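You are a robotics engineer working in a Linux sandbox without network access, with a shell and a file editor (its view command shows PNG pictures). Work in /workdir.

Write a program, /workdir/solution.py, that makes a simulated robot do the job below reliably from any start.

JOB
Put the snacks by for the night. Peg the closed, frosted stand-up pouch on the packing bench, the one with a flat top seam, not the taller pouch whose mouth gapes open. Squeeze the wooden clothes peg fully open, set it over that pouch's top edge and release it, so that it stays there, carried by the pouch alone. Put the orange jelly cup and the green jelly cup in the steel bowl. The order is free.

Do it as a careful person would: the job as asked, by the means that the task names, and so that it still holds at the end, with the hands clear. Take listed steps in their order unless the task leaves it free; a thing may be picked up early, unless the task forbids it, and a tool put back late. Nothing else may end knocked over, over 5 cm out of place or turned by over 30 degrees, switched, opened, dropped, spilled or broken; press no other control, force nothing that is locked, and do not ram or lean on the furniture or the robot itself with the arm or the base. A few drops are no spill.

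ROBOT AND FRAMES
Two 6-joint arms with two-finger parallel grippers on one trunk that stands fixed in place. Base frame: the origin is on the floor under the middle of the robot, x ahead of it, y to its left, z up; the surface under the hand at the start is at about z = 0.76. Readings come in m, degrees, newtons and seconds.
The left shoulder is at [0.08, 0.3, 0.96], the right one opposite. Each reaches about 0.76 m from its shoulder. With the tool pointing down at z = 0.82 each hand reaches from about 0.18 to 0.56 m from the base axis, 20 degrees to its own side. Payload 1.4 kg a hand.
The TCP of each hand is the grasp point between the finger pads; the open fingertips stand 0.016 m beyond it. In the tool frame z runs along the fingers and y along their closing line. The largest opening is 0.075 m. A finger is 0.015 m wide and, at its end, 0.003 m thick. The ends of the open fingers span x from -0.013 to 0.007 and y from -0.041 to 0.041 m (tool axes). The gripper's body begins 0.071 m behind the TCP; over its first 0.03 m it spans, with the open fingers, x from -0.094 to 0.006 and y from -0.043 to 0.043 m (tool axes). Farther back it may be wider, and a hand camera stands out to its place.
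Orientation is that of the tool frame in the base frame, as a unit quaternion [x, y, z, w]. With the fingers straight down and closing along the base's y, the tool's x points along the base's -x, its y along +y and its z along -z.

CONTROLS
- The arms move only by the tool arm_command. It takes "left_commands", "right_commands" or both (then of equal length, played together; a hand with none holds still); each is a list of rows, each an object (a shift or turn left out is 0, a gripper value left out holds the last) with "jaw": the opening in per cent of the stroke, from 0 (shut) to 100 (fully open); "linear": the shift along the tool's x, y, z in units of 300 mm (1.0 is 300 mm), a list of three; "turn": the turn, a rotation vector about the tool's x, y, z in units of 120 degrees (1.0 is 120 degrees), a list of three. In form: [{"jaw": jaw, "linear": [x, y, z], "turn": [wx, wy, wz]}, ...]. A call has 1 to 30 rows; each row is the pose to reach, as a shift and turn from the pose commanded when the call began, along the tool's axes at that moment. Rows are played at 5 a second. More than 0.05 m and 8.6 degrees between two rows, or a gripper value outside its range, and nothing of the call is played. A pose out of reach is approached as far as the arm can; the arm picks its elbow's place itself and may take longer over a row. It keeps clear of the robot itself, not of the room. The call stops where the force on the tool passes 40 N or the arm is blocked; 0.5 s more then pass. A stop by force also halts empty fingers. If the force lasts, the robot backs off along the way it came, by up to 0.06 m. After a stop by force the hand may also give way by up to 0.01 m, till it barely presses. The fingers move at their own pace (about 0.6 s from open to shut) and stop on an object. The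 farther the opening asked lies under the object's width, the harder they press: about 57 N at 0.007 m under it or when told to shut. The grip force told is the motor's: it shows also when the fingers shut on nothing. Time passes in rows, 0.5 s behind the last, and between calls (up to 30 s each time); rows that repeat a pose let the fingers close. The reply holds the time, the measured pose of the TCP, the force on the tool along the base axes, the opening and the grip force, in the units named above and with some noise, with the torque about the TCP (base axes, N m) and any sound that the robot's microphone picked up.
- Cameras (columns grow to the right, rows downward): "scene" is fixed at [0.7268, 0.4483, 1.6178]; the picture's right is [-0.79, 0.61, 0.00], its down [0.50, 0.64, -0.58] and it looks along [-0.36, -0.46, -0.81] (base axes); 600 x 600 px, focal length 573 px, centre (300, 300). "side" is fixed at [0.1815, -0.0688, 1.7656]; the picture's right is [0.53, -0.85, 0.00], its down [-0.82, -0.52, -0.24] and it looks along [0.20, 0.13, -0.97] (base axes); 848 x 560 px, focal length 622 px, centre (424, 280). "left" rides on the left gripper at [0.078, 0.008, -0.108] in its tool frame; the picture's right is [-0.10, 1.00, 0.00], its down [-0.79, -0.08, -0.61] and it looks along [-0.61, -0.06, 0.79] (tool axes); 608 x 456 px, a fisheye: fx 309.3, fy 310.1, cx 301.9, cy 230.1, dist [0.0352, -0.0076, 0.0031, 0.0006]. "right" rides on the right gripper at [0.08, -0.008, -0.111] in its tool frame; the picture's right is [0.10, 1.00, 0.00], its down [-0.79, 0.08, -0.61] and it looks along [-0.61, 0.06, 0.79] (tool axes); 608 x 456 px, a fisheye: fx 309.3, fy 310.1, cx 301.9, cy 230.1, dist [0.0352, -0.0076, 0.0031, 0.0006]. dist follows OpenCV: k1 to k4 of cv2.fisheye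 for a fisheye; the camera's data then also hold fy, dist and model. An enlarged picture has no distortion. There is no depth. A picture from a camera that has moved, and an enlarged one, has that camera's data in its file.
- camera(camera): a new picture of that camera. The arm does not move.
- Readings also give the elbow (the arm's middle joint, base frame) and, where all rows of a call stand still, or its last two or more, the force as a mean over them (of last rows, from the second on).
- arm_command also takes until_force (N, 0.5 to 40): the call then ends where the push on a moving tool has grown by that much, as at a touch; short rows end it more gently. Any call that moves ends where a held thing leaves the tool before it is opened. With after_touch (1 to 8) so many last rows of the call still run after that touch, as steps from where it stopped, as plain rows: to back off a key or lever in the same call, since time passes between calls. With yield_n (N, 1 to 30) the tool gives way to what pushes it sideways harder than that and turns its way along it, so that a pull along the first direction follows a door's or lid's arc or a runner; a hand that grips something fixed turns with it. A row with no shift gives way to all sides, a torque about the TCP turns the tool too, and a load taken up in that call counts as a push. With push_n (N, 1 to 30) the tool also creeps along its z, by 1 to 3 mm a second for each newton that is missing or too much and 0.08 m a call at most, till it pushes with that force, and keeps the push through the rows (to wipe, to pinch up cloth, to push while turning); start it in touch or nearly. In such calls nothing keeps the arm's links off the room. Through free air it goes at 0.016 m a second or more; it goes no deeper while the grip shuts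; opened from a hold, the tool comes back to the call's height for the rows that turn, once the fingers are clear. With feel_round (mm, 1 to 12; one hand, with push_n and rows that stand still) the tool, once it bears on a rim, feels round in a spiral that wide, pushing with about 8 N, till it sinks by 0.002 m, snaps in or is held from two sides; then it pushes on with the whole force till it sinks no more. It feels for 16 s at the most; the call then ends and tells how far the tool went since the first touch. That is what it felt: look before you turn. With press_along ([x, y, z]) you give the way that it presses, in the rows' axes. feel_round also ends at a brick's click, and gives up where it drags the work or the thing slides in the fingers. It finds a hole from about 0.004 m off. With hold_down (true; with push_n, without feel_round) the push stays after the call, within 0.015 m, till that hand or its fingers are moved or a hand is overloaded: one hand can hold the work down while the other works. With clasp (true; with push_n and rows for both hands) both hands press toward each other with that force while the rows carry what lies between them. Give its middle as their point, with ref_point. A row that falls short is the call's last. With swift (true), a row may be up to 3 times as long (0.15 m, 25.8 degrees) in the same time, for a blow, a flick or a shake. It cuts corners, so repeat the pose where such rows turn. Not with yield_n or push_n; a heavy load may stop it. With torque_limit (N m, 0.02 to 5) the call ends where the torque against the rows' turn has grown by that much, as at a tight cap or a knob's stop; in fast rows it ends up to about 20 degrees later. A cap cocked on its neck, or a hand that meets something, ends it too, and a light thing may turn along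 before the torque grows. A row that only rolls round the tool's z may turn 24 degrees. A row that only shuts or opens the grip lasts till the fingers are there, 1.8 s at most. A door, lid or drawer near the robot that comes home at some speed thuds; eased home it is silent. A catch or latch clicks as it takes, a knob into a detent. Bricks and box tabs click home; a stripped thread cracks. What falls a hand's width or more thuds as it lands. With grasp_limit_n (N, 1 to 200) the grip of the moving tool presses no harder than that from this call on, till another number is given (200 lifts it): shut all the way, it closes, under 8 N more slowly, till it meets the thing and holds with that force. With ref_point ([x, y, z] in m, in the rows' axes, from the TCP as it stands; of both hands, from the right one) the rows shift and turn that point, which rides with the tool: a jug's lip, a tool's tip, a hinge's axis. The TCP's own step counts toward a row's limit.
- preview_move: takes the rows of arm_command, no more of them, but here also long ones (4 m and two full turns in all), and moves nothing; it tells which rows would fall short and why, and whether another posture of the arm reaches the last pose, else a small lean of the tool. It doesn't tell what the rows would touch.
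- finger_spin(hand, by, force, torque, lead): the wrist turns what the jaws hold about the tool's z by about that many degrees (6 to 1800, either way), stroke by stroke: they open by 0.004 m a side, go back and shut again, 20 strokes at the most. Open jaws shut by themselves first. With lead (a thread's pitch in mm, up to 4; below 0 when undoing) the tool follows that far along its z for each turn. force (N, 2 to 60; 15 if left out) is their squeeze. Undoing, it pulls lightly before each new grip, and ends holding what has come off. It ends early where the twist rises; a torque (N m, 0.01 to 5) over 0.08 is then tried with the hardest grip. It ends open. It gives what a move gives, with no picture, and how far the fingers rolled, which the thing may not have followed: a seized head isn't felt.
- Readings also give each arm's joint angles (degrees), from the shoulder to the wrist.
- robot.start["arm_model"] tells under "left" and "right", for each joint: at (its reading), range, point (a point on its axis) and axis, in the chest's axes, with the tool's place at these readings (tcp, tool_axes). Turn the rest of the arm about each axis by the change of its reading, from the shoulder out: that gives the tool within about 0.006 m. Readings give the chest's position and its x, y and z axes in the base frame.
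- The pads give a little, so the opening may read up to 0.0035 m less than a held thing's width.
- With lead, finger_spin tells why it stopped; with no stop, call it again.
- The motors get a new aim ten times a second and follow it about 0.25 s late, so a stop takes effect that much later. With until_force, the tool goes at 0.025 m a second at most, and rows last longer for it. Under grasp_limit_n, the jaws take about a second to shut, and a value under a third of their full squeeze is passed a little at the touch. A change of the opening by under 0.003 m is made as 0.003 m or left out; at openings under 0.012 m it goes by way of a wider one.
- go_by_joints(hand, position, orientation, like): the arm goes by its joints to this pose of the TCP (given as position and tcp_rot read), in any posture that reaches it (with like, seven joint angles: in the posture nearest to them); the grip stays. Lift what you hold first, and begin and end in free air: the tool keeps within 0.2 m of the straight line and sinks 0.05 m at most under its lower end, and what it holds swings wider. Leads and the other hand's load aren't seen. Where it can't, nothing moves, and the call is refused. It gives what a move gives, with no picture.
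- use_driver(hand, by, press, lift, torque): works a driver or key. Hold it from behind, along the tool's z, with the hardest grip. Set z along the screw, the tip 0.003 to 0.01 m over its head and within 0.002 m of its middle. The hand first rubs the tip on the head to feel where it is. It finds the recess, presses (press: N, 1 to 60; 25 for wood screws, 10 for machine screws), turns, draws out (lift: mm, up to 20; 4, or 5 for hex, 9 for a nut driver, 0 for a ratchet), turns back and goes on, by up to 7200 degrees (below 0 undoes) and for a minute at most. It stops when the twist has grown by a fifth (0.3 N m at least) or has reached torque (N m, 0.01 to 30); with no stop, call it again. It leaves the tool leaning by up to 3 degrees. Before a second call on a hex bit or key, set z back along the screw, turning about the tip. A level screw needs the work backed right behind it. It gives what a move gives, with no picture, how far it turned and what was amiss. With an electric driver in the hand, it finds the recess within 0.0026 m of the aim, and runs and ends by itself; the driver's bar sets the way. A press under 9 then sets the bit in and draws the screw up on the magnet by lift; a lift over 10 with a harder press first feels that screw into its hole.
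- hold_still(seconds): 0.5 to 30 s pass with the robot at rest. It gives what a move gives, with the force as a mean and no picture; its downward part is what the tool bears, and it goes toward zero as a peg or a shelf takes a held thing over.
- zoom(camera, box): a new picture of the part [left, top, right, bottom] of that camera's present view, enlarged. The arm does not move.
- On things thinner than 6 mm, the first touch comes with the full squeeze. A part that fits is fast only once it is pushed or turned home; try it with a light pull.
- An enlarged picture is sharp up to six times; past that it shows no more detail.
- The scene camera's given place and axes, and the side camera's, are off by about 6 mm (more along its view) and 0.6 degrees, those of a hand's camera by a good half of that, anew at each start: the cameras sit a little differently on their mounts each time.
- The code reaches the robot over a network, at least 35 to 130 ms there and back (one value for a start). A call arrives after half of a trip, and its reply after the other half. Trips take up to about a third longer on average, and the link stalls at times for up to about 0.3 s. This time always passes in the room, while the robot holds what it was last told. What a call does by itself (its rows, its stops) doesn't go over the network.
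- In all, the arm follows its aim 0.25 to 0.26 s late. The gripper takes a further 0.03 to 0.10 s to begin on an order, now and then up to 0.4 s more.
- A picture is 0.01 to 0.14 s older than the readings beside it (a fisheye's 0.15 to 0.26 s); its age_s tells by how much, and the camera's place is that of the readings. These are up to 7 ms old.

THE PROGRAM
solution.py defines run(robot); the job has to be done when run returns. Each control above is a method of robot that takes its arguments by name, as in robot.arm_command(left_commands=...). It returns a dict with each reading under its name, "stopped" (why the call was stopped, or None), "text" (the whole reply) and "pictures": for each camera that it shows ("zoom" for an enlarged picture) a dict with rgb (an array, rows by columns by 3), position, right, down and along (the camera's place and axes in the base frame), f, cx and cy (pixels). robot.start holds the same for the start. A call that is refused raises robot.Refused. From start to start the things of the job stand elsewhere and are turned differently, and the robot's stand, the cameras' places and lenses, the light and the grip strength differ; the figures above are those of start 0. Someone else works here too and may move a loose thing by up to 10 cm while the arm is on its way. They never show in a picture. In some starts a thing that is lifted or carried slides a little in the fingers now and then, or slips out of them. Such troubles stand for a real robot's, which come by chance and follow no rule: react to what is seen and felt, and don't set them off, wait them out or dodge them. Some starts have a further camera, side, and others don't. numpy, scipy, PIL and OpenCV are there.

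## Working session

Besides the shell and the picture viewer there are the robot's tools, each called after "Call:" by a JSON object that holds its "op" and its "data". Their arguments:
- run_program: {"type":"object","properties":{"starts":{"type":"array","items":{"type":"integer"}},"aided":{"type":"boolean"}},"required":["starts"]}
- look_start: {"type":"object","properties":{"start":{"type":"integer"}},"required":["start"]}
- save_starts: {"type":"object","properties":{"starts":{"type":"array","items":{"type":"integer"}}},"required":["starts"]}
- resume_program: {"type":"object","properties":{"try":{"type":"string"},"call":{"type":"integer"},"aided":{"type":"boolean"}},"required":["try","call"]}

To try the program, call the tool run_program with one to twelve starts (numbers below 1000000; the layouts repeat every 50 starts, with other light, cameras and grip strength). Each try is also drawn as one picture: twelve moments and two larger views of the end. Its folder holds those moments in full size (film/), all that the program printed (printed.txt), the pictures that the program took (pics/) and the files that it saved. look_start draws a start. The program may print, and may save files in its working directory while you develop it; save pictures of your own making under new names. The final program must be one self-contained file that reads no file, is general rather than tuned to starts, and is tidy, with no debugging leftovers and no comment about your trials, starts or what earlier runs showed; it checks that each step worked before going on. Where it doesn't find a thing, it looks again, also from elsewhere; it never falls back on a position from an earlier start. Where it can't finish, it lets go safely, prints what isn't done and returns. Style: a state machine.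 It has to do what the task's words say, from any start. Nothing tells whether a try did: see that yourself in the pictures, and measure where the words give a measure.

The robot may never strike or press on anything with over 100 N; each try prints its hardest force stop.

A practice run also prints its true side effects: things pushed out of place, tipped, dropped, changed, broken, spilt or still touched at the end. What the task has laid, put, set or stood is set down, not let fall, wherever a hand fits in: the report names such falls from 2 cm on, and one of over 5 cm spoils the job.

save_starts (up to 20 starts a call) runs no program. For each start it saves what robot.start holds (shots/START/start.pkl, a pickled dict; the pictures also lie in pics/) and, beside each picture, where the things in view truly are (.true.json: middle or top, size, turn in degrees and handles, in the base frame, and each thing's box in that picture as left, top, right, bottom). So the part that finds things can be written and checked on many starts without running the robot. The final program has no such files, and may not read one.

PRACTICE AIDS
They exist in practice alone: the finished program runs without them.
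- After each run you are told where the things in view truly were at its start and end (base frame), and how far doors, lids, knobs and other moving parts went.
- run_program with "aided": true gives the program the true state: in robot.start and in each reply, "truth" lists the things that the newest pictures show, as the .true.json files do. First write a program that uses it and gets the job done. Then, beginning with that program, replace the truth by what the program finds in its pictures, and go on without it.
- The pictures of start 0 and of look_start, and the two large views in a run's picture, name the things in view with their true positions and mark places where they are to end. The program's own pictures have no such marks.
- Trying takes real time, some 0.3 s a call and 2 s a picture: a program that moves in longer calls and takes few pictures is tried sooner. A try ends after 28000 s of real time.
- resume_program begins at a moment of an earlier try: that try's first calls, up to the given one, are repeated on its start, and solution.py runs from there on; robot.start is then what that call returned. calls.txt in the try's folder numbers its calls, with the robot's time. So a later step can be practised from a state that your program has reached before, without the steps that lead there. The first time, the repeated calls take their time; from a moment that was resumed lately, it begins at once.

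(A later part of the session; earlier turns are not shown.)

```bash
cd /workdir && cat src/c_arm.py src/d_plan.py
```

```text
# ------------------------------------------------------------------ the arms

class Setback(Exception):
    """A step did not work; the job goes on from a safe state."""


class BadGrip(Setback):
    """What the hand holds has to be set down and taken anew."""


class Askew(Exception):
    """The open peg has slid or swung between the fingers, or the pouch has turned: they have to be lined up anew."""


UPPER_ARM, FOREARM, WRIST, CRANK, HAND = 0.264, (0.245, 0.06), 0.074, 0.044, 0.1663
LIMITS = np.array([[-148, 173], [-88, 118], [2, 175], [-88, 88], [2, 178], [-118, 118]])
PLAY = np.array([0.17, 0.52, 0.24, 0.24, 0.2, 0.3])  # how far each joint stops short of its aim
HOME = np.array([-5.0, 3, 82, 78, 90, 0])
STROKE = 0.075
CAMERA = np.array([0.08, 0, -0.11])
PADS = shift(-0.001, 0, 0.011)  # where the fingers bear on a small thing
FINGERS_DOWN = turn(Y, 180)

# Balls that cover the hand: x, y, z in the tool frame and radius. A finger's y counts from its pad.
FINGER_BALLS = 0.001 * np.array([
    (4, 2, 14, 2), (-4, 2, 14, 2), (3, 3, 4, 3.5), (-13, 3, 4, 3.5), (2, 5, -8, 5), (-23, 5, -8, 5),
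    (-1, 8, -25, 8), (-22, 8, -25, 9), (-45, 8, -28, 8), (-5, 12, -45, 12), (-33, 12, -45, 13),
    (-60, 10, -42, 11), (-85, 10, -48, 10)])
BODY_BALLS = 0.001 * np.array(
    [(x, y, -84, 21) for x in (-78, -44, -10) for y in (-25, 0, 25)]
    + [(-44, 0, z, 38) for z in (-110, -150, -190, -230)]
    + [(-85, 0, -100, 25), (25, 0, -126, 16), (55, 0, -122, 16), (87, 0, -119, 28)])


class Arm:
    """Kinematics, body model and motion of one arm."""

    def __init__(self, link, name):
        self.link, self.name, self.side = link, name, 1 if name == 'left' else -1
        self.command, self.lead = self.tool, np.zeros(6)  # lead: how far the aim is into each joint's play
        self.held = None

    @property
    def tool(self):
        readings = self.link.readings
        rotation = Rotation.from_quat(readings[f'{self.name}_tcp_rot']).as_matrix()
        return pose(readings[f'{self.name}_position'], rotation)

    @property
    def joints(self):
        return self.solve(self.tool)[0]

    @property
    def width(self):
        return self.link.readings[f'{self.name}_width']

    @property
    def squeeze(self):
        return self.link.readings[f'{self.name}_grasp_force']

    def frames(self, joints):
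        """The frames of shoulder, elbow, wrist, knuckle and tool."""
        q, side = np.moveaxis(joints, -1, 0), self.side
        shoulder = shift(0.06, 0.3 * side, 0.96) @ turn(Z, -side * q[0]) @ shift(0.02)
        elbow = shoulder @ turn(Y, q[1]) @ shift(z=UPPER_ARM)
        wrist = elbow @ turn(Y, q[2] - 90) @ shift(FOREARM[0], 0, FOREARM[1])
        knuckle = wrist @ turn(Y, q[3]) @ shift(WRIST)
        tool = knuckle @ turn(Z, side * (q[4] - 90)) @ turn(X, -side * q[5]) @ turn(Y, 90) @ shift(CRANK, 0, HAND)
        return shoulder, elbow, wrist, knuckle, tool

    def solve(self, tool):
        """Joint angles for tool poses, and the slack left: degrees to a limit or millimetres of reach."""
        knuckle = at(tool @ shift(-CRANK, 0, -HAND)) - [0.06, 0.3 * self.side, 0.96]
        yaw = np.degrees(np.arctan2(knuckle[..., Y], knuckle[..., X]))
        local = turn(Z, -yaw) @ tool
        pitch = np.arctan2(-local[..., Z, Z], local[..., X, Z])
        out = norm(knuckle[..., :2], axis=-1) - 0.02 - WRIST * np.cos(pitch)
        up = knuckle[..., Z] + WRIST * np.sin(pitch)
        span, fore = np.hypot(out, up), np.hypot(*FOREARM)
        bend = np.arccos(np.clip((span ** 2 - UPPER_ARM ** 2 - fore ** 2) / (2 * UPPER_ARM * fore), -1, 1))
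        lift = np.degrees(np.arctan2(out, up) - np.arctan2(fore * np.sin(bend), UPPER_ARM + fore * np.cos(bend)))
        elbow = np.degrees(bend + np.arctan2(FOREARM[1], FOREARM[0]))
        swing = np.degrees(np.arcsin(np.clip(local[..., Y, Z], -1, 1)))
        rest = turn(Z, -swing) @ turn(Y, -np.degrees(pitch)) @ local @ turn(Y, -90)
        roll = np.degrees(np.arctan2(rest[..., Z, Y], rest[..., Y, Y]))
        joints = np.stack([-self.side * yaw, lift, elbow, np.degrees(pitch) + 90 - lift - elbow,
                           90 + self.side * swing, -self.side * roll], -1)
        room = np.minimum(joints - LIMITS[:, 0], LIMITS[:, 1] - joints).min(-1)
        return joints, np.minimum(room, 1000 * (UPPER_ARM + fore - span))

    def balls(self, joints, width, load=None):
        """Middles and radii of balls that cover the hand and its load, then nine for the limbs."""
        shoulder, elbow, wrist, knuckle, tool = self.frames(joints)
        finger = FINGER_BALLS + [0, width / 2, 0, 0]
        hand = np.r_[np.stack([finger, finger * [1, -1, 1, 1]], 1).reshape(-1, 4), BODY_BALLS]
        if load is not None:
            hand = np.r_[hand, load.balls]
        limbs = [at(a) + (at(b) - at(a)) * share for a, b in ((shoulder, elbow), (elbow, wrist))
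                 for share in (0.25, 0.5, 0.75, 1)] + [at(knuckle @ shift(z=0.065))]
        radii = np.r_[hand[:, 3] + 0.04 * norm(hand[:, :3], axis=1), np.full(len(limbs), 0.055)]
        return np.concatenate([carry(tool, hand[:, :3]), np.stack(limbs, -2)], -2), radii

    def play(self, poses, jaw=None, **options):
        """Sends the poses as rows. Returns why the robot stopped, or None."""
        for begin in range(0, len(poses), 30):
            steps = [untwist(inverse(self.command) @ target) for target in poses[begin:begin + 30]]
            rows = [{'linear': list(step[:3] / 0.3), 'turn': list(step[3:] / 120)} for step in steps]
            if jaw is not None:
                rows[0]['jaw'] = jaw
            stopped = self.link.move(**{f'{self.name}_commands': rows}, **options)
            if stopped:
                self.command, self.lead = self.tool, np.zeros(6)
                return stopped
            aims = np.array([self.command, *poses[begin:begin + 30]])
            for change in np.diff(self.solve(aims)[0], axis=0):
                self.lead = np.clip(self.lead + change, -PLAY, PLAY)
            self.command = aims[-1]
        return None

    def follow(self, stations, pace=1.0, **options):
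        """Goes through the joint positions, easing in and out. Returns why it stopped, or None."""
        path = through([self.solve(self.command)[0], *stations], 40)
        tools = self.frames(path)[-1]
        steps = np.array([untwist(step) for step in inverse(tools[:-1]) @ tools[1:]])
        rows = np.maximum(norm(steps[:, :3], axis=1) / 0.03, norm(steps[:, 3:], axis=1) / 5.2) / pace
        clock = np.r_[0, np.cumsum(rows + 1e-9)]
        count = int(clock[-1]) + 1
        times = clock[-1] * (1 - np.cos(np.pi * np.r_[1:count + 1, count] / count)) / 2
        joints = np.stack([np.interp(times, clock, angle) for angle in path.T], -1)
        return self.play(self.frames(joints)[-1], **options)

    def advance(self, changes, pace=0.5, **options):
        """Turns the joints by a series of changes, aiming farther by the play of those that reverse."""
        aims, lead = [self.solve(self.command)[0]], self.lead
        for change in changes:
            slack = np.where(abs(change) > 0.005, np.sign(change) * PLAY - lead, 0)
            aims += [aims[-1] + slack, aims[-1] + slack + change]
            lead = lead + slack
        return self.follow(aims[1:], pace, **options)

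    def line(self, goal, pace=0.5, **options):
        """Goes straight to a pose."""
        start = self.tool
        step = untwist(inverse(start) @ goal)
        count = int(norm(step[:3]) / 0.015) + 1
        path, slack = self.solve(np.array([start @ twist(step * k / count) for k in range(count + 1)]))
        if slack[-1] < 0:
            raise Setback(f'the {self.name} arm cannot reach')
        return self.advance(np.diff(path, axis=0) * (np.ptp(path, axis=0) > 0.07), pace, **options)

    def stroke(self, point, direction, distance, drop):
        """Lifts a point of the tool and brings it down again, a distance aside and a drop lower.

        The shoulder alone does the lifting, so that a blocked stroke pushes only downward.
        All joints arrive from the same side each time, so that friction spoils the stroke least.
        """
        aim, movers = self.solve(self.command)[0], np.eye(6)[[0, 1, 3]]
        spots = at(self.frames(np.r_[[aim], aim + 0.1 * movers])[-1] @ point)
        level = direction @ inverse(spots[1:] - spots[0]) @ movers * 0.1 * (abs(distance) > 0.0004)
        rise = 0.1 * movers[1] / (spots[2] - spots[0])[Z]
        goal, up = aim + distance * level - drop * rise + (PLAY - self.lead) * movers[1], 0.025 * rise
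        stations = [aim, aim + up, goal + up + 0.006 * level, goal + up, goal + up / 2, goal]
        return self.play(self.frames(through(stations, 5)[1:])[-1])

    def place(self, goal, within=0.0025, pace=0.5):
        """Goes straight to a pose and corrects until the readings agree, or something bears the tool."""
        above = np.inf
        for _ in range(5):
            error = untwist(inverse(self.tool) @ goal)
            above, before = (at(self.tool) - at(goal))[Z], above
            if norm(error[:3]) < within and norm(error[3:]) < 1.5 or 0.004 < 0.85 * before < above:
                return
            stopped = self.line(goal, pace)
            if stopped:
                raise Setback(f'the {self.name} arm stopped: {stopped}')

    def grip(self, width, force=200):
        self.play([self.command] * 3, 100 * width / STROKE, grasp_limit_n=force)
        return self.width


def through(stations, count):
    """Evenly spaced joint positions along a chain of stations."""
    legs = [np.linspace(a, b, count, endpoint=False) for a, b in zip(stations, stations[1:])]
    return np.concatenate([*legs, stations[-1:]])


class Link:
    """The robot's latest readings, and its cameras with their corrections."""

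    def __init__(self, robot):
        self.robot, self.readings = robot, robot.start
        self.arms = {name: Arm(self, name) for name in ('left', 'right')}
        pictures = robot.start['pictures']
        self.fixed = [name for name in ('side', 'scene') if name in pictures]
        self.gains = {name: white_balance(picture) for name, picture in pictures.items()}
        self.lenses = {name: Lens(picture) for name, picture in pictures.items()}
        self.mounts = {name: inverse(arm.tool) @ self.lenses[name].frame for name, arm in self.arms.items()}
        self.offsets = {name: np.zeros(3) for name in pictures}  # of a hand's camera: in the tool frame

    def move(self, **arguments):
        self.readings = self.robot.arm_command(**arguments)
        return self.readings['stopped']

    def correct(self, camera, frame):
        axes = self.arms[camera].tool[:3, :3] if camera in self.arms else np.eye(3)
        return pose(axes @ self.offsets[camera]) @ frame

    def lens(self, camera):
        """The camera as it stands now."""
        lens = Lens(self.lenses[camera].data)
        if camera in self.arms:
            lens.frame = self.arms[camera].tool @ self.mounts[camera]
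        lens.frame = self.correct(camera, lens.frame)
        return lens

    def look(self, camera, point=None, radius=None):
        """A new picture: the whole view, or enlarged around a point."""
        if point is None:
            picture = self.robot.camera(camera=camera)['pictures'][camera]
        else:
            lens = self.lens(camera)
            half = np.clip(radius * lens.scale(point), 20, lens.size.min() / 2)
            middle = np.clip(lens.project(point), half, lens.size - half)
            box = [int(edge) for edge in (*(middle - half), *(middle + half))]
            picture = self.robot.zoom(camera=camera, box=box)['pictures']['zoom']
        view = View(picture, self.gains[camera])
        view.frame = self.correct(camera, view.frame)
        return view


# ------------------------------------------------------------------ planning

BOXES = {  # boxes that cover each thing: frame and half size
    'peg': [(shift(), PEG_HALF)],
    'perch': [(shift(), PEG_HALF + 0.005)],  # where the peg may still sit on the pouch
    'pouch': [(SEAM @ shift(z=-0.08), (0.076, 0.013, 0.08)), (SEAM @ shift(z=-0.098), (0.074, 0.034, 0.062))],
    'sealer': [(shift(), SEALER_HALF + 0.015), (SEALER_LEVER, (0.18, 0.04, 0.035))],
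    **dict.fromkeys(CUPS, [(shift(z=0.011), (0.018, 0.018, 0.012))]),
}
SHELF = shift(0.02, 0, 0.8), (0.11, 0.4, 0.16)  # carries the arms
OPENING = {'peg': 0.028, **dict.fromkeys(CUPS, 0.052)}
RELEASE = {'peg': 0.021, **dict.fromkeys(CUPS, 0.044)}
SLANT = 60  # between the fingers and the peg that they have pinched on the bench
TIPPED = 56  # the peg, rolled that far onto an edge, falls on its side
TAIL_GRIP = shift(0.0155, 0, 0.025) @ turn(Y, SLANT - 90) @ turn(X, -90)  # its pose in that hand
BITE = 0.0028  # how far the peg's mouth goes over the seam, whose very edge is its stiffest part
BITES = (0.0015, 0.0042)  # the least and the most


def between_pads(grip):
    """The nearest pose in the tool frame in which two of the peg's faces lie flat on the pads."""
    across = abs(grip[Y, :3]).argmax()
    grip = grip @ turn(X, 180 * (grip[Y, across] < 0))
    turned = Rotation.from_rotvec(np.cross(grip[:3, across], [0, 1, 0])).as_matrix()
    return pose(at(grip) * [1, 0, 1], turned @ grip[:3, :3])


def on_its_side(peg):
    """Whether the peg lies so that a hand can pinch its tails from above."""
    return abs(peg[Z, Y]) > 0.7


def lookout(seat):
    """The same pose of the peg's mouth near the seam's end, from where the hand's camera sees all of the rolls."""
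    along = at(seat)[..., X]
    return shift(np.copysign(0.045, along) - along) @ seat


def box_distance(frame, half, points):
    beyond = abs(carry(inverse(frame), points)) - half
    return norm(np.maximum(beyond, 0), axis=-1) + np.minimum(beyond.max(-1), 0)


def ball_distance(points, middles, radii):
    squares = (points ** 2).sum(-1)[..., None] - 2 * points @ middles.T + (middles ** 2).sum(-1)
    return (np.sqrt(np.maximum(squares, 0)) - radii).min(-1)


def distance_to(name, frame, points):
    """The distance from points to a thing that has a given pose."""
    if name != 'bowl':
        return np.min([box_distance(frame @ part, half, points) for part, half in BOXES[name]], 0)
    local = points - at(frame)
    out, up = norm(local[..., :2], axis=-1), local[..., Z]
    wall = abs(np.minimum(BOWL_SPHERE - np.hypot(out, up + 0.003), up + BOWL_DEPTH))
    return np.minimum(np.hypot(out - 0.097, up) - 0.003, np.where(up < 0, wall, 1))


class Held:
    """A thing in a hand, with its pose in the tool frame."""

    def __init__(self, name, grip):
        self.name, self.grip = name, grip
        self.by_tails = name == 'peg' and abs(grip[Y, Z]) > 0.7 and at(inverse(grip) @ PADS)[X] < -0.008
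        if name == 'peg':
            middles, radius = grid(np.linspace(-0.03, 0.03, 5), [0], [0]).T, 0.006
        else:
            middles, radius = np.r_[circle(0.015, 0.003, 8), [[0, 0, 0.017]]], 0.005
        self.balls = np.c_[carry(grip, middles), np.full(len(middles), radius)]


class Planner:
    """Knows where the things stand, and picks poses and routes that keep clear of them.

    A merit is zero at best, and -inf where nothing is fit.
    """

    def __init__(self, arms):
        self.arms = arms
        self.places = {}
        self.random = np.random.default_rng(0)
        self.map_frame, self.bare = shift(0.5, 0, BENCH), np.zeros((201, 201), np.uint8)

    def other(self, arm):
        return next(other for other in self.arms.values() if other is not arm)

    def map_bench(self, view):
        self.bare |= view.flatten(view.colour('bench'), self.map_frame, 0.5, 0.005) > 0.5

    def bare_around(self, points):
        """How far the bench is bare around points on it."""
        reach = cv2.distanceTransform(cv2.morphologyEx(self.bare, cv2.MORPH_CLOSE, disc(3)), cv2.DIST_L2, 5)
        cells = (points - at(self.map_frame))[..., 1::-1] / 0.005 + 100
        return 0.005 * map_coordinates(reach, np.moveaxis(cells, -1, 0), order=1)

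    def on_sealer(self, view, place):
        """Whether what a camera shows at a place is in fact a part of the sealer."""
        sight = np.linspace(at(place), at(view.frame), 100)
        return 'sealer' in self.places and box_distance(self.places['sealer'], SEALER_HALF, sight).min() < 0

    def in_bowl(self, name):
        known = name in CUPS and name in self.places and 'bowl' in self.places
        return known and apart(self.places[name], self.places['bowl']) < 0.066

    def room(self, points, skip=()):
        """The distance from points to the nearest thing."""
        gaps = [distance_to(name, frame, points) for name, frame in self.places.items() if name not in skip]
        return np.min([np.ones(points.shape[:-1]), *gaps], 0)

    def gaps(self, arm, joints, width, skip=()):
        """The gap from each of the arm's balls to anything.

        Skipping the bench spares only fingers and load; skipping the other arm counts on its going home.
        """
        middles, radii = arm.balls(joints, width, None if 'load' in skip else arm.held)
        gaps = np.minimum(self.room(middles, skip),
                          middles[..., Z] - BENCH + 0.025 * ('bench' in skip) * (radii < 0.018))
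        gaps[..., :-9] = np.minimum(gaps[..., :-9], box_distance(*SHELF, middles[..., :-9, :]))
        other = self.other(arm)
        others = other.balls(HOME if 'arm' in skip else other.joints, other.width, other.held)
        return np.minimum(gaps, ball_distance(middles, *others) - 0.015) - radii

    def clearance(self, *conditions):
        return self.gaps(*conditions).min(-1)

    def rate(self, arm, ways, width, skip=(), need=0.006, want=0.03):
        """The merits of ways (candidate, step, pose), by the arm's slack and clearance."""
        joints, slack = arm.solve(ways)
        gaps = self.gaps(arm, joints, width, skip).min(1, initial=1)
        slack, gap, limbs = slack.min(1), gaps.min(1, initial=1), gaps[:, -9:].min(1, initial=1)
        merit = 400 * np.minimum(gap, 0) + sum(weight * np.minimum(share - 1, 0) for weight, share
                                               in ((2, gap / want), (3, limbs / 0.04), (1.5, slack / 18)))
        return np.where((gap > need) & (slack > 3), merit, -np.inf)

    def best(self, arm, ways, cost, options, *conditions):
        """The best merit among ways that have a cost, and the option that belongs to it."""
        fit = np.flatnonzero(arm.solve(ways)[1].min(1, initial=99) > 3)
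        fit, found = fit[np.argsort(cost[fit])], (-np.inf, None)
        for some in np.array_split(fit, len(fit) // 100 + 1):
            if not len(some) or -cost[some[0]] < found[0]:
                break
            merit = self.rate(arm, ways[some], *conditions) - cost[some]
            if merit.max() > found[0]:
                found = merit.max(), options[some[merit.argmax()]]
        return found

    def route(self, arm, goal):
        """The shortest of a few chains of joint positions to the goal that soon gains a good clearance."""
        start = arm.joints
        ends = np.array([start, goal])[:, None]
        end_gaps, end_balls = self.gaps(arm, ends, arm.width), arm.balls(ends, arm.width, arm.held)[0]
        lifts = np.array([(0, -a, -b, 0, 0, 0) for a, b in ((0, 0), (8, 0), (8, 8), (20, 0), (15, 15), (32, 10))])
        chains = [[start, start + a, *middle, goal + b, goal] for middle in ([], [HOME]) for a in lifts for b in lifts]
        chains.sort(key=lambda chain: norm(np.diff(chain, axis=0) * [1, 1, 1, 0.5, 0.5, 0.3], axis=1).sum())
        swerves = self.random.uniform(-1, 1, (200, 2, 6)) * [15, 12, 12, 20, 15, 15] + [0, -12, -5, 0, 0, 0]
        detours = [[start, start + a, *middle, goal + b, goal] for a, b in swerves for middle in ([], [HOME])]
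        most, best = -np.inf, None
        for chain in chains + detours:
            path = through(chain, 15)
            gaps = self.gaps(arm, path, arm.width)
            gone = norm(arm.balls(path, arm.width, arm.held)[0] - end_balls, axis=-1)
            spare = (gaps - np.minimum((end_gaps + 0.25 * gone).min(0), 0.04)).min() + 0.004
            clear = (gaps > np.minimum(end_gaps.min(0) - 0.004, 0.012)).all()
            if clear and spare > most and arm.solve(arm.frames(path)[-1])[1].min() > 0:
                most, best = spare, chain[1:]
            if most > 0 or best is not None and chain is chains[-1]:
                break
        if best is None:
            raise Setback(f'no clear way for the {arm.name} arm')
        return best

    def vantage(self, arm, point, cost, distances=(0.26, 0.32), skip=()):
        """A pose well clear of everything from which the hand's camera sees a point."""
        yaw, tilt, roll, aim, away = grid(range(-135, 136, 15), range(0, 61, 10), range(-90, 91, 30),
                                          (8, 20), distances)
        sights = pose(point) @ turn(Z, yaw) @ FINGERS_DOWN @ turn(Y, -tilt) @ turn(Z, roll)
        tools = sights @ shift(z=-away) @ turn(Y, aim) @ pose(-CAMERA)
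        rays = carry(sights, grid([0], [0], -np.linspace(0.02, 0.25, 12)).T)
        blocked = np.interp(self.room(rays, skip).min(1), (0.005, 0.02, 0.03), (9, 3, 0))
        cost = cost(-sights[:, :3, Z]) + blocked + norm(arm.solve(tools)[0] - arm.joints, axis=1) / 200
        return self.best(arm, tools[:, None], cost, tools, arm.width, (), 0.035, 0.07)

    def grasp(self, arm, name, place, by_tails=False, facing=0):
        """The tool's pose on a cup, on the upper half of the peg or, if that lies on its side, on its tails."""
        foot, rest = footprint(name, place)
        if by_tails:
            yaw, tilt, roll = grid([180], (SLANT - 90, SLANT - 85), (-7, 0, 7))
            foot, height, cost = foot @ PINCH, 0.003, (tilt + 90 - SLANT) / 3 + abs(roll) / 5
        elif name == 'peg':
            yaw, tilt, roll = grid([facing], range(-10, 31, 5), (-14, -7, 0, 7, 14))
            cost = (tilt / 15 - 0.6) ** 2 + abs(roll) / 10
            foot, height = (foot @ shift(0.02), 0.0025) if on_its_side(place) else (foot @ shift(0.008), 0.007)
        else:
            lying = abs(rest[Z, Z]) < 0.9
            yaw, tilt, roll = grid(range(0, 360, 180 if lying else 10), range(-20, 41, 10), [0])
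            cost, height = abs(tilt - 20) / 60, 0.005
        axes = turn(Z, yaw) @ FINGERS_DOWN @ turn(X, roll) @ turn(Y, -tilt)
        corners = [(x, y, z) for x, z in ((0.006, 0), (-0.005, 0), (-0.024, -0.02)) for y in (-0.008, 0.008)]
        tips = shift(z=height - carry(axes, corners)[..., Z].min(1)) @ axes @ shift(z=-0.016)
        pads = at(tips @ PADS) * [1, 1, 0]
        tools = foot @ pose(-pads) @ tips
        ways = tools[:, None] @ shift(z=-np.array([0, 0.025, 0.05]))
        stretch = max(apart(foot, arm.frames(HOME)[0]) - 0.47, 0)
        cost = cost + abs(arm.solve(tools)[0][:, 5]) / 300 + stretch / 0.07
        return self.best(arm, ways, cost, tools, OPENING[name], (name, 'bench', 'arm', 'load'), -0.008)

    def into_bowl(self, arm, grip):
        """The tool's pose for letting go of a cup low inside the bowl, and the way out from there."""
        middle, half = np.array([(-0.03, 0, 0, 40, 0, 0), (0.045, 0.04, 30, 30, 115, 1)])
        found, skip = (-np.inf, None), ('bench', 'load', 'arm', *CUPS)
        for spread, count in ((1, 20000), (0.3, 4000), (0.3, 4000), (0.1, 2000)):
            draws = middle + spread * half * self.random.uniform(-1, 1, (count, 6))
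            ways, cost = self.bowl_ways(arm, grip, *draws.T)
            merit, k = self.best(arm, ways, cost, range(count), RELEASE[arm.held.name], skip, -0.02, 0.015)
            if merit > found[0]:
                found, middle = (merit, ways[k]), draws[k]
        return found

    def bowl_ways(self, arm, grip, out, aside, yaw, tilt, roll, spare):
        """Ways out of the bowl for a cup held just above its wall, and their costs."""
        bowl = self.places['bowl']
        outward = at(bowl) - at(arm.frames(HOME)[0])
        facing = pose(at(bowl)) @ turn(Z, np.degrees(np.arctan2(outward[Y], outward[X])))
        cups = turn(Z, yaw) @ FINGERS_DOWN @ turn(Y, -tilt) @ turn(Z, roll) @ grip
        cups = shift(out, aside) @ pose(-carry(cups, [(0, 0, 0.008)])[:, 0]) @ cups
        points = carry(cups, np.concatenate([piece[::3] for piece in CUP]))
        wall = -0.003 - np.sqrt(np.maximum(BOWL_SPHERE ** 2 - (points[..., :2] ** 2).sum(-1), 0))
        fall = 0.07 * spare ** 4
        height = (np.maximum(wall, -BOWL_DEPTH) - points[..., Z]).max(1) + 0.005 + fall
        cups = facing @ shift(z=height) @ cups
        ups, backs = np.array([(0, 0.02, 0.05, 0.09), (0, 0, 0.01, 0.025)])
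        ways = shift(z=ups) @ (cups @ inverse(grip))[:, None] @ shift(z=-backs)
        others = [self.places[name] for name in CUPS if self.in_bowl(name)]
        if others:
            crowding = np.maximum(0.046 - apart(cups, others[0]), 0) / 0.007
        else:
            crowding = np.maximum(0.5 - abs(aside) / 0.04, 0)
        return ways, (height + BOWL_DEPTH + fall) / 0.015 + (1 - cups[:, Z, Z]) + crowding

    def onto_bench(self, arm, name, grip, usefulness):
        """The tool's pose for setting a thing on bare bench, where it is of the most use.

        A peg that is held by its sides is set on an edge, so that it tips over.
        """
        x, y, yaw, tilt = self.random.uniform((0.28, -0.3, -180, -25), (0.52, 0.3, 180, 40), (30000, 4)).T
        if name == 'peg' and abs(grip[Y, Y]) > 0.7:
            loads = turn(Z, yaw) @ turn(X, np.sign(tilt) * TIPPED) @ turn(X, 180 * (grip[Z, Z] > 0))
        else:
            loads = turn(Z, yaw) @ FINGERS_DOWN @ turn(Y, -tilt) @ pose(-at(grip)) @ grip
        shape = np.concatenate(peg_slats() if name == 'peg' else [piece[::3] for piece in CUP])
        height = -carry(loads, shape)[..., Z].min(1)
        loads = shift(x, y, BENCH + height) @ loads
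        free = np.minimum(self.bare_around(at(loads)), self.room(at(loads), (name,)) - 0.01)
        cost = np.hypot(x - 0.38, y) / 0.3 + height / 0.004 - np.minimum(free, 0.08) / 0.03
        some = np.flatnonzero(free > 0.04)
        some = some[arm.solve(loads[some] @ inverse(grip))[1] > 3]
        some = some[np.argsort(cost[some])[:1500]]
        ways = shift(z=np.array([0, 0.05])) @ (loads[some] @ inverse(grip))[:, None]
        merit = self.rate(arm, ways, RELEASE[name], (name, 'bench', 'arm'), 0.002) - cost[some]
        rated = [(merit[k] + max(usefulness(loads[some[k]]), -20), ways[k, 0]) for k in np.argsort(-merit)[:600:6]]
        return max(rated, key=first, default=(-np.inf, None))

    def onto_pouch(self, arm, grip):
        """The pose of the peg's mouth in the seam's frame: as near the middle as leaves enough rolls in view."""
        flip, along, skew, tip, lean = grid((0, 180), np.linspace(0.015, 0.045, 5), (-3, 0, 3),
                                            range(-12, 13, 3), range(-8, 9, 4))
        seats = turn(Z, flip) @ shift(-along) @ turn(Z, 90 + skew) @ turn(Y, 90 + tip) @ turn(Z, lean)
        tools, afar = self.places['pouch'] @ SEAM @ np.array([seats, lookout(seats)]) @ inverse(grip @ MOUTH)
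        ways = np.stack([shift(z=-BITE) @ tools, shift(z=0.02) @ tools, shift(z=0.01) @ afar @ shift(z=-0.05)], 1)
        ends = carry(inverse(shift(z=0.005) @ tools) @ self.places['pouch'], ROLL_ENDS) - CAMERA
        unseen = np.mean(ends[..., X] > 0.05 * ends[..., Z], -1)
        cost = (along / 0.025 + 8 * np.maximum(unseen - 0.35, 0) + abs(lean) / 6
                + abs(skew) / 4 + abs(tip) / 10 + (tip / 10) ** 2)
        return self.best(arm, ways, cost, seats, 0.045, ('peg', 'arm', 'load'), 0.002, 0.02)
```

```bash
cd /workdir && sed -n 1,330p src/e_job.py
```

```text
# ------------------------------------------------------------------ the job

TASKS = {  # the peg comes last, so that nothing brushes it off
    'green cup': 'the green jelly cup in the bowl',
    'orange cup': 'the orange jelly cup in the bowl',
    'peg': 'the peg on the closed pouch',
}
MOST_STEPS = 100  # states passed for one task
PRECISION = {'peg': 0.0014, **dict.fromkeys(CUPS, 0.002)}
LIKENESS = {'peg': 0.8, **dict.fromkeys(CUPS, 0.6)}  # the share of an outline that has to fit, from close by
GRIP_FORCE = {'peg': 200, **dict.fromkeys(CUPS, 18)}
GRIP_WIDTH = {'peg': (0.003, 0.0145), **dict.fromkeys(CUPS, (0.012, 0.042))}
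TAILS_SHUT = 0.012  # the width over the peg's tails with nothing in its mouth
TAILS_OPEN = (0.0052, 0.0093)  # the same when it is fully open: the less, the nearer to its end it is held
TAILS_TAPER = 0.21
SHUT_FORCE, OPEN_FORCE = 3, 28  # too little to open the peg, and enough to keep it open
EASING = (14, 6)  # the forces by which the squeeze is let off
CREEP = (0.0007, 0.0003, 0.0008, 0.5, 1.2, 2.5)  # how far the squeezed peg may move between the fingers
DAB_STEP = 0.0015
JAW, ASIDE = 0.0038, 0.006  # from the middle of the open peg's mouth to a jaw, and to where that lands well
SPOTS = np.linspace(-0.005, 0.005, 101)
LOOKOUTS = ((0.4, 0.0), (0.4, 0.25), (0.4, -0.25), (0.58, 0.15), (0.58, -0.15))


def need(found, trouble):
    """The option that a planner has found, if it is fit."""
    merit, option = found
    if not np.isfinite(merit):
        raise Setback(trouble)
    return option


def aside(mouth):
    """Where across the seam the mouth has to be for its higher jaw to land on the top edge."""
    return np.copysign(ASIDE, -mouth[Y, X] + 0.03)


class Job:
    """A state machine: each state is a method that returns the next state."""

    def __init__(self, robot):
        self.robot, self.link = robot, Link(robot)
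        self.arms = self.link.arms
        self.plan = Planner(self.arms)
        self.places = self.plan.places
        self.todo, self.given_up = list(TASKS), []
        self.steps = self.setbacks = self.searches = 0  # counted for each task
        self.trouble = None
        self.old_sights = []  # the directions from which the thing was looked at since it was last lifted
        self.task = self.todo[0]
        self.arm = None  # the arm at work
        self.grip = None  # the pose that the thing is to have in its hand
        self.taker = None  # the arm that will set the peg
        self.pinch = None  # the width over the open peg's tails in that hand
        self.pouch = None  # the pouch's pose as that hand's camera sees it
        self.seat = None  # the pose that the peg's mouth is to have, in the seam's frame
        self.edge = None  # the height of the top edge as the arm feels it
        self.overrun = None  # how far below that the last dab was aimed
        self.odds = None  # how likely the peg goes over the seam at each of the spots across it
        self.bite, self.depth = BITE, None  # how far it is to go over the seam, and has gone
        self.wood = None  # its tones in the hand's camera
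        self.nudged = np.zeros(3)  # how far the places are shifted from where the fixed cameras show them
        self.sightings = 0  # how often these were compared with a hand's camera

    def run(self):
        state = self.prepare
        while state is not None and self.steps < MOST_STEPS + 4:
            self.steps += 1
            try:
                state = state() if self.steps < MOST_STEPS else self.give_up()
            except Askew:
                state = self.approach
            except (Setback, self.robot.Refused) as trouble:
                print(f'{state.__name__}: {trouble}')
                self.trouble, state = trouble, self.recover
        undone = [TASKS[name] for name in self.given_up + self.todo]
        print('Not done: ' + '; '.join(undone) if undone else 'All done.')

    def next_task(self):
        self.todo.pop(0)
        self.steps = self.setbacks = self.searches = 0
        self.old_sights.clear()
        return self.choose

    # ---------------------------------------------------------- states

    def prepare(self):
        """Corrects the cameras, notes the sealer and takes the arms out of the view."""
        views = {name: View(picture, self.link.gains[name]) for name, picture in self.robot.start['pictures'].items()}
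        sealer = find_sealer(views.values())
        if sealer is not None:
            self.places['sealer'] = sealer
        for arm in self.arms.values():
            self.calibrate(arm)
            arm.follow([HOME])
        bowls = [self.locate('bowl', name, views[name]) for name in self.link.fixed]
        if len(bowls) == 2 and all(bowl is not None for bowl in bowls):
            self.link.offsets[self.link.fixed[1]][:2] = (at(bowls[0]) - at(bowls[1]))[:2]
        self.plan.map_bench(views[self.link.fixed[0]])
        return self.choose

    def choose(self):
        """Looks over the bench and picks what to do next."""
        if not self.todo:
            return None
        self.task = self.todo[0]
        self.survey()
        for name in ('pouch', 'bowl', self.task):
            if name not in self.places and name not in self.loads() and not self.search(name):
                print(f'The {name} is not to be found.')
                self.searches += 1
                return self.choose if self.searches < 3 else self.give_up
        if self.plan.in_bowl(self.task):
            return self.next_task()
        return self.deliver if self.loads() else self.inspect

    def inspect(self):
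        """Looks at the thing from a safe distance; at the peg from its side, to tell tails from mouth."""
        name, place = self.task, self.places[self.task]
        across = footprint(name, place)[0][:3, Y]

        def cost(toward_camera):
            slant = 8 * abs(abs(toward_camera @ across) - 0.72) if name == 'peg' else 1 - toward_camera[:, Z]
            return slant + sum(2 * (toward_camera @ sight > 0.95) for sight in self.old_sights)

        if name == 'peg':
            self.choose_taker()
        options, favourite = [], self.taker if name == 'peg' else self.choose_grasp()[0]
        for arm in self.arms.values():
            merit, tool = self.plan.vantage(arm, at(place), cost, skip=(name,))
            options.append((merit + 2 * (arm is favourite) - self.glare(arm), (arm, tool)))
        self.arm, tool = need(max(options, key=first), f'no place to look at the {name} from')
        self.travel(self.arm, tool)
        self.survey()
        view = self.link.look(self.arm.name)
        sight = at(view.frame) - at(self.places[name])
        self.old_sights.append(sight / norm(sight))
        place = self.locate(name, self.arm.name, view, at(self.places[name]), 0.12)
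        if place is None:
            del self.places[name]
            raise Setback(f'the {name} is not where it was')
        self.anchor(name, place)
        if self.nudged.any():
            self.trim_cameras()
        if name == 'peg':
            self.note(name, orient_peg(self.link.look(self.arm.name, at(place), 0.05), place))
        return self.take

    def take(self):
        """Brings the open fingers near the thing under the eye of the hand's camera."""
        name = self.task
        arm, tool = self.choose_grasp()
        if tool is None:
            raise Setback(f'no hand can get at the {name}')
        self.arm, self.grip = arm, inverse(tool) @ self.places[name]
        self.go_home(self.plan.other(arm))
        arm.grip(OPENING[name])
        self.travel(arm, tool @ shift(z=-0.05))
        for back in (0.05, 0.02):
            seen = self.track(arm, name, 0.02 + 0.8 * back)
            if back > 0.02 and apart(seen, tool @ self.grip) > 0.03:
                return self.take
            arm.place(self.grasp_on(seen) @ shift(z=-back), 0.25 * back - 0.002)
        return self.close_in

    def close_in(self):
        """Corrects until the fingers stand beside the thing, as low as the bench lets them."""
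        arm, name, above = self.arm, self.task, 1.0
        for step in range(8):
            seen = self.track(arm, name, 0.02)
            goal = self.grasp_on(seen)
            if norm(at(inverse(arm.tool) @ goal) * [1, 0.5, 1]) < PRECISION[name] * (1.1 + step / 5):
                grip = inverse(arm.tool) @ seen
                grip[Y, 3] = 0
                arm.held = Held(name, between_pads(grip) if name == 'peg' else grip)
                del self.places[name]
                return self.lift
            above, before = (at(arm.tool) - at(goal))[Z], above
            if min(above, before) > 0.0015 and above > before - 0.001:
                if above > 0.006:
                    break
                self.grip = inverse(shift(z=above) @ goal) @ goal @ self.grip
                goal = shift(z=2 * above) @ goal
            arm.line(goal, 0.3)
        raise Setback(f'the fingers do not get to the {name}')

    def lift(self):
        """Grips the thing and lifts it. A peg pinched by its tails is tried once, then carried shut."""
        arm = self.arm
        arm.grip(0, GRIP_FORCE[self.task])
        self.feel_load(arm)
        if arm.held.by_tails:
            self.squeeze_open(arm)
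            self.pinch = arm.width
            arm.grip(0, SHUT_FORCE)
        arm.line(shift(z=0.03) @ arm.tool @ shift(z=-0.015))
        self.feel_load(arm)
        self.old_sights.clear()
        return self.deliver

    def deliver(self):
        """Decides where the thing in the hand goes."""
        arm = self.arm
        if self.task == 'peg':
            return self.approach if arm.held.by_tails else self.relay
        if arm is self.bowl_arm() or self.plan.into_bowl(arm, arm.held.grip)[0] > -2.5:
            return self.put_in_bowl
        return self.relay

    def relay(self):
        """Sets the thing down where the other hand gets at it."""
        self.set_down(self.arm)
        self.go_home(self.arm)
        return self.choose

    def put_in_bowl(self):
        """Lowers the cup into the bowl and lets go; the next look tells whether it is there."""
        arm = self.arm
        way = need(self.plan.into_bowl(arm, arm.held.grip), 'the bowl is out of reach')
        self.travel(arm, way[-1])
        self.feel_load(arm)
        bowl, quality = fit_bowl(self.link.look(arm.name), self.places['bowl'], (0.012, 0.012, 0.008, 3, 3, 1))
        if quality < 0.4 or apart(bowl, self.places['bowl']) > 0.03:
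            raise Setback('the bowl is not where it was')
        self.anchor('bowl', bowl)
        way = need(self.plan.into_bowl(arm, arm.held.grip), 'the bowl is out of reach')
        self.travel(arm, way[-1])
        for tool in way[-2:0:-1]:
            arm.place(tool, 0.004)
            self.feel_load(arm)
        arm.line(way[0], 0.3)
        self.release(arm)
        for tool in way[1:]:
            arm.line(tool)
        self.go_home(arm)
        return self.choose

    def approach(self):
        """Carries the peg, mouth down, to a place above the pouch."""
        arm = self.arm
        self.nudge(-self.nudged)
        self.places.pop('perch', None)
        self.pouch = self.places['pouch']
        merit, self.seat = self.plan.onto_pouch(arm, arm.held.grip)
        if not np.isfinite(merit):
            raise BadGrip('the top of the pouch is out of reach')
        tool = self.pouch @ SEAM @ lookout(self.seat) @ inverse(arm.held.grip @ MOUTH)
        self.travel(arm, shift(z=0.01) @ tool @ shift(z=-0.05))
        return self.hover

    def hover(self):
        """Squeezes the peg fully open and brings one of its jaws just above the pouch's top edge."""
        arm, afar = self.arm, lookout(self.seat)
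        self.squeeze_open(arm)
        for seat, height, reach in ((afar, 0.018, 0.03), (afar, 0.012, 0.005), (self.seat, 0.01, 0.005)):
            self.see_load(arm)
            mouth = self.see_mouth(arm, reach)
            goal = shift(0, aside(seat), height) @ seat
            arm.place(self.pouch @ SEAM @ goal @ inverse(self.pouch @ SEAM @ mouth) @ arm.tool, pace=0.3)
        return self.feel_edge

    def feel_edge(self):
        """Dabs lower and lower until that jaw lands on the top edge at the same height again and again."""
        mouth, aim = self.see_mouth(self.arm), aside(self.seat)
        across, above = at(mouth)[1:]
        aside_by, drop, heights = aim - across, above - 0.004, []
        while above > -0.009 and len(heights) < 20:
            across, above, height = self.dab(aside_by, drop)
            heights = sorted([*heights, height])
            landings = np.sum(heights < heights[0] + 0.0015)
            aside_by, drop = (aim - across) / 2, DAB_STEP * (landings < 5)
            for level in (heights[:4], heights[1:5]):
                if len(level) == 4 and np.ptp(level) < 0.0008 and level[0] < heights[0] + 0.0012 and above < 0.006:
                    self.edge = np.median(level) + JAW * abs(mouth[Y, X])
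                    self.overrun = DAB_STEP * (min(np.sum(heights < level[0] + 0.0012), 5) - 0.5)
                    self.odds = np.exp(-(SPOTS / 0.0025) ** 2)
                    return self.straddle
        raise BadGrip("the pouch's top edge is not to be felt")

    def straddle(self):
        """Dabs until the mouth rests just deep enough over the seam; each dab tells more of where that is."""
        mouth, aim = self.see_mouth(self.arm), SPOTS[self.odds.argmax()]
        aside_by, drop, misses, hits = aim - at(mouth)[Y], self.bite - self.overrun, 0, 0
        for count in range(40):
            across, _, height = self.dab(aside_by, drop)
            depth, near = self.edge - height, np.exp(-((SPOTS - across) / 0.0012) ** 2)
            if depth > 0.0007 + JAW * abs(mouth[Y, X]):
                self.odds, misses, hits = self.odds * (1 + 9 * near), 0, hits + 1
                aim, aside_by, drop = across, 0.0, max(0.8 / hits, 0.3) * (self.bite - depth)
            elif depth < -0.001:
                aside_by, drop, misses = (aim - across) / 2, 0.3 * (self.bite - depth) * (misses < 4), misses + 1
            else:
                self.odds, start = self.odds * (1 - 0.7 * near), (aim + across) / 2
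                aim = SPOTS[self.odds.argmax()]
                aside_by, drop, misses = aim - start, 0.0007 * (misses < 4), misses + 1
            if abs(depth - self.bite) < 0.0006 + 0.00001 * count:
                self.depth = self.overrun = depth
                return self.ease
        raise BadGrip('the peg does not go over the seam')

    def ease(self):
        """Lets off the squeeze until the peg's spring bears on the seam; if the arm sags meanwhile, sets it anew."""
        arm = self.arm
        empty, mouth = (2 * TAILS_SHUT + arm.width) / 3, arm.held.grip @ MOUTH
        edge = at(arm.tool @ mouth)[Z] + self.depth
        for force in EASING:
            arm.grip(0, force)
            if not BITES[0] < edge - at(arm.tool @ mouth)[Z] < BITES[1]:
                self.bite = (self.bite + BITES[0] + 0.0006) / 2
                self.squeeze_open(arm)
                self.see_load(arm)
                return self.straddle
            if arm.width > empty:
                self.squeeze_open(arm)
                raise BadGrip("the seam is not between the peg's jaws")
            if arm.squeeze > force + 10:
                raise BadGrip('the grip does not ease')
        return self.let_go

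    def let_go(self):
        """Opens the fingers and draws them back from the peg."""
        arm = self.arm
        self.places['perch'] = arm.tool @ arm.held.grip
        self.release(arm)
        arm.grip(0.045)
        self.back_off(arm, (0.03, 0), (0.02, 0.03))
        return self.check_peg

    def check_peg(self):
        """Waits a little and looks whether the pouch carries the peg."""
```

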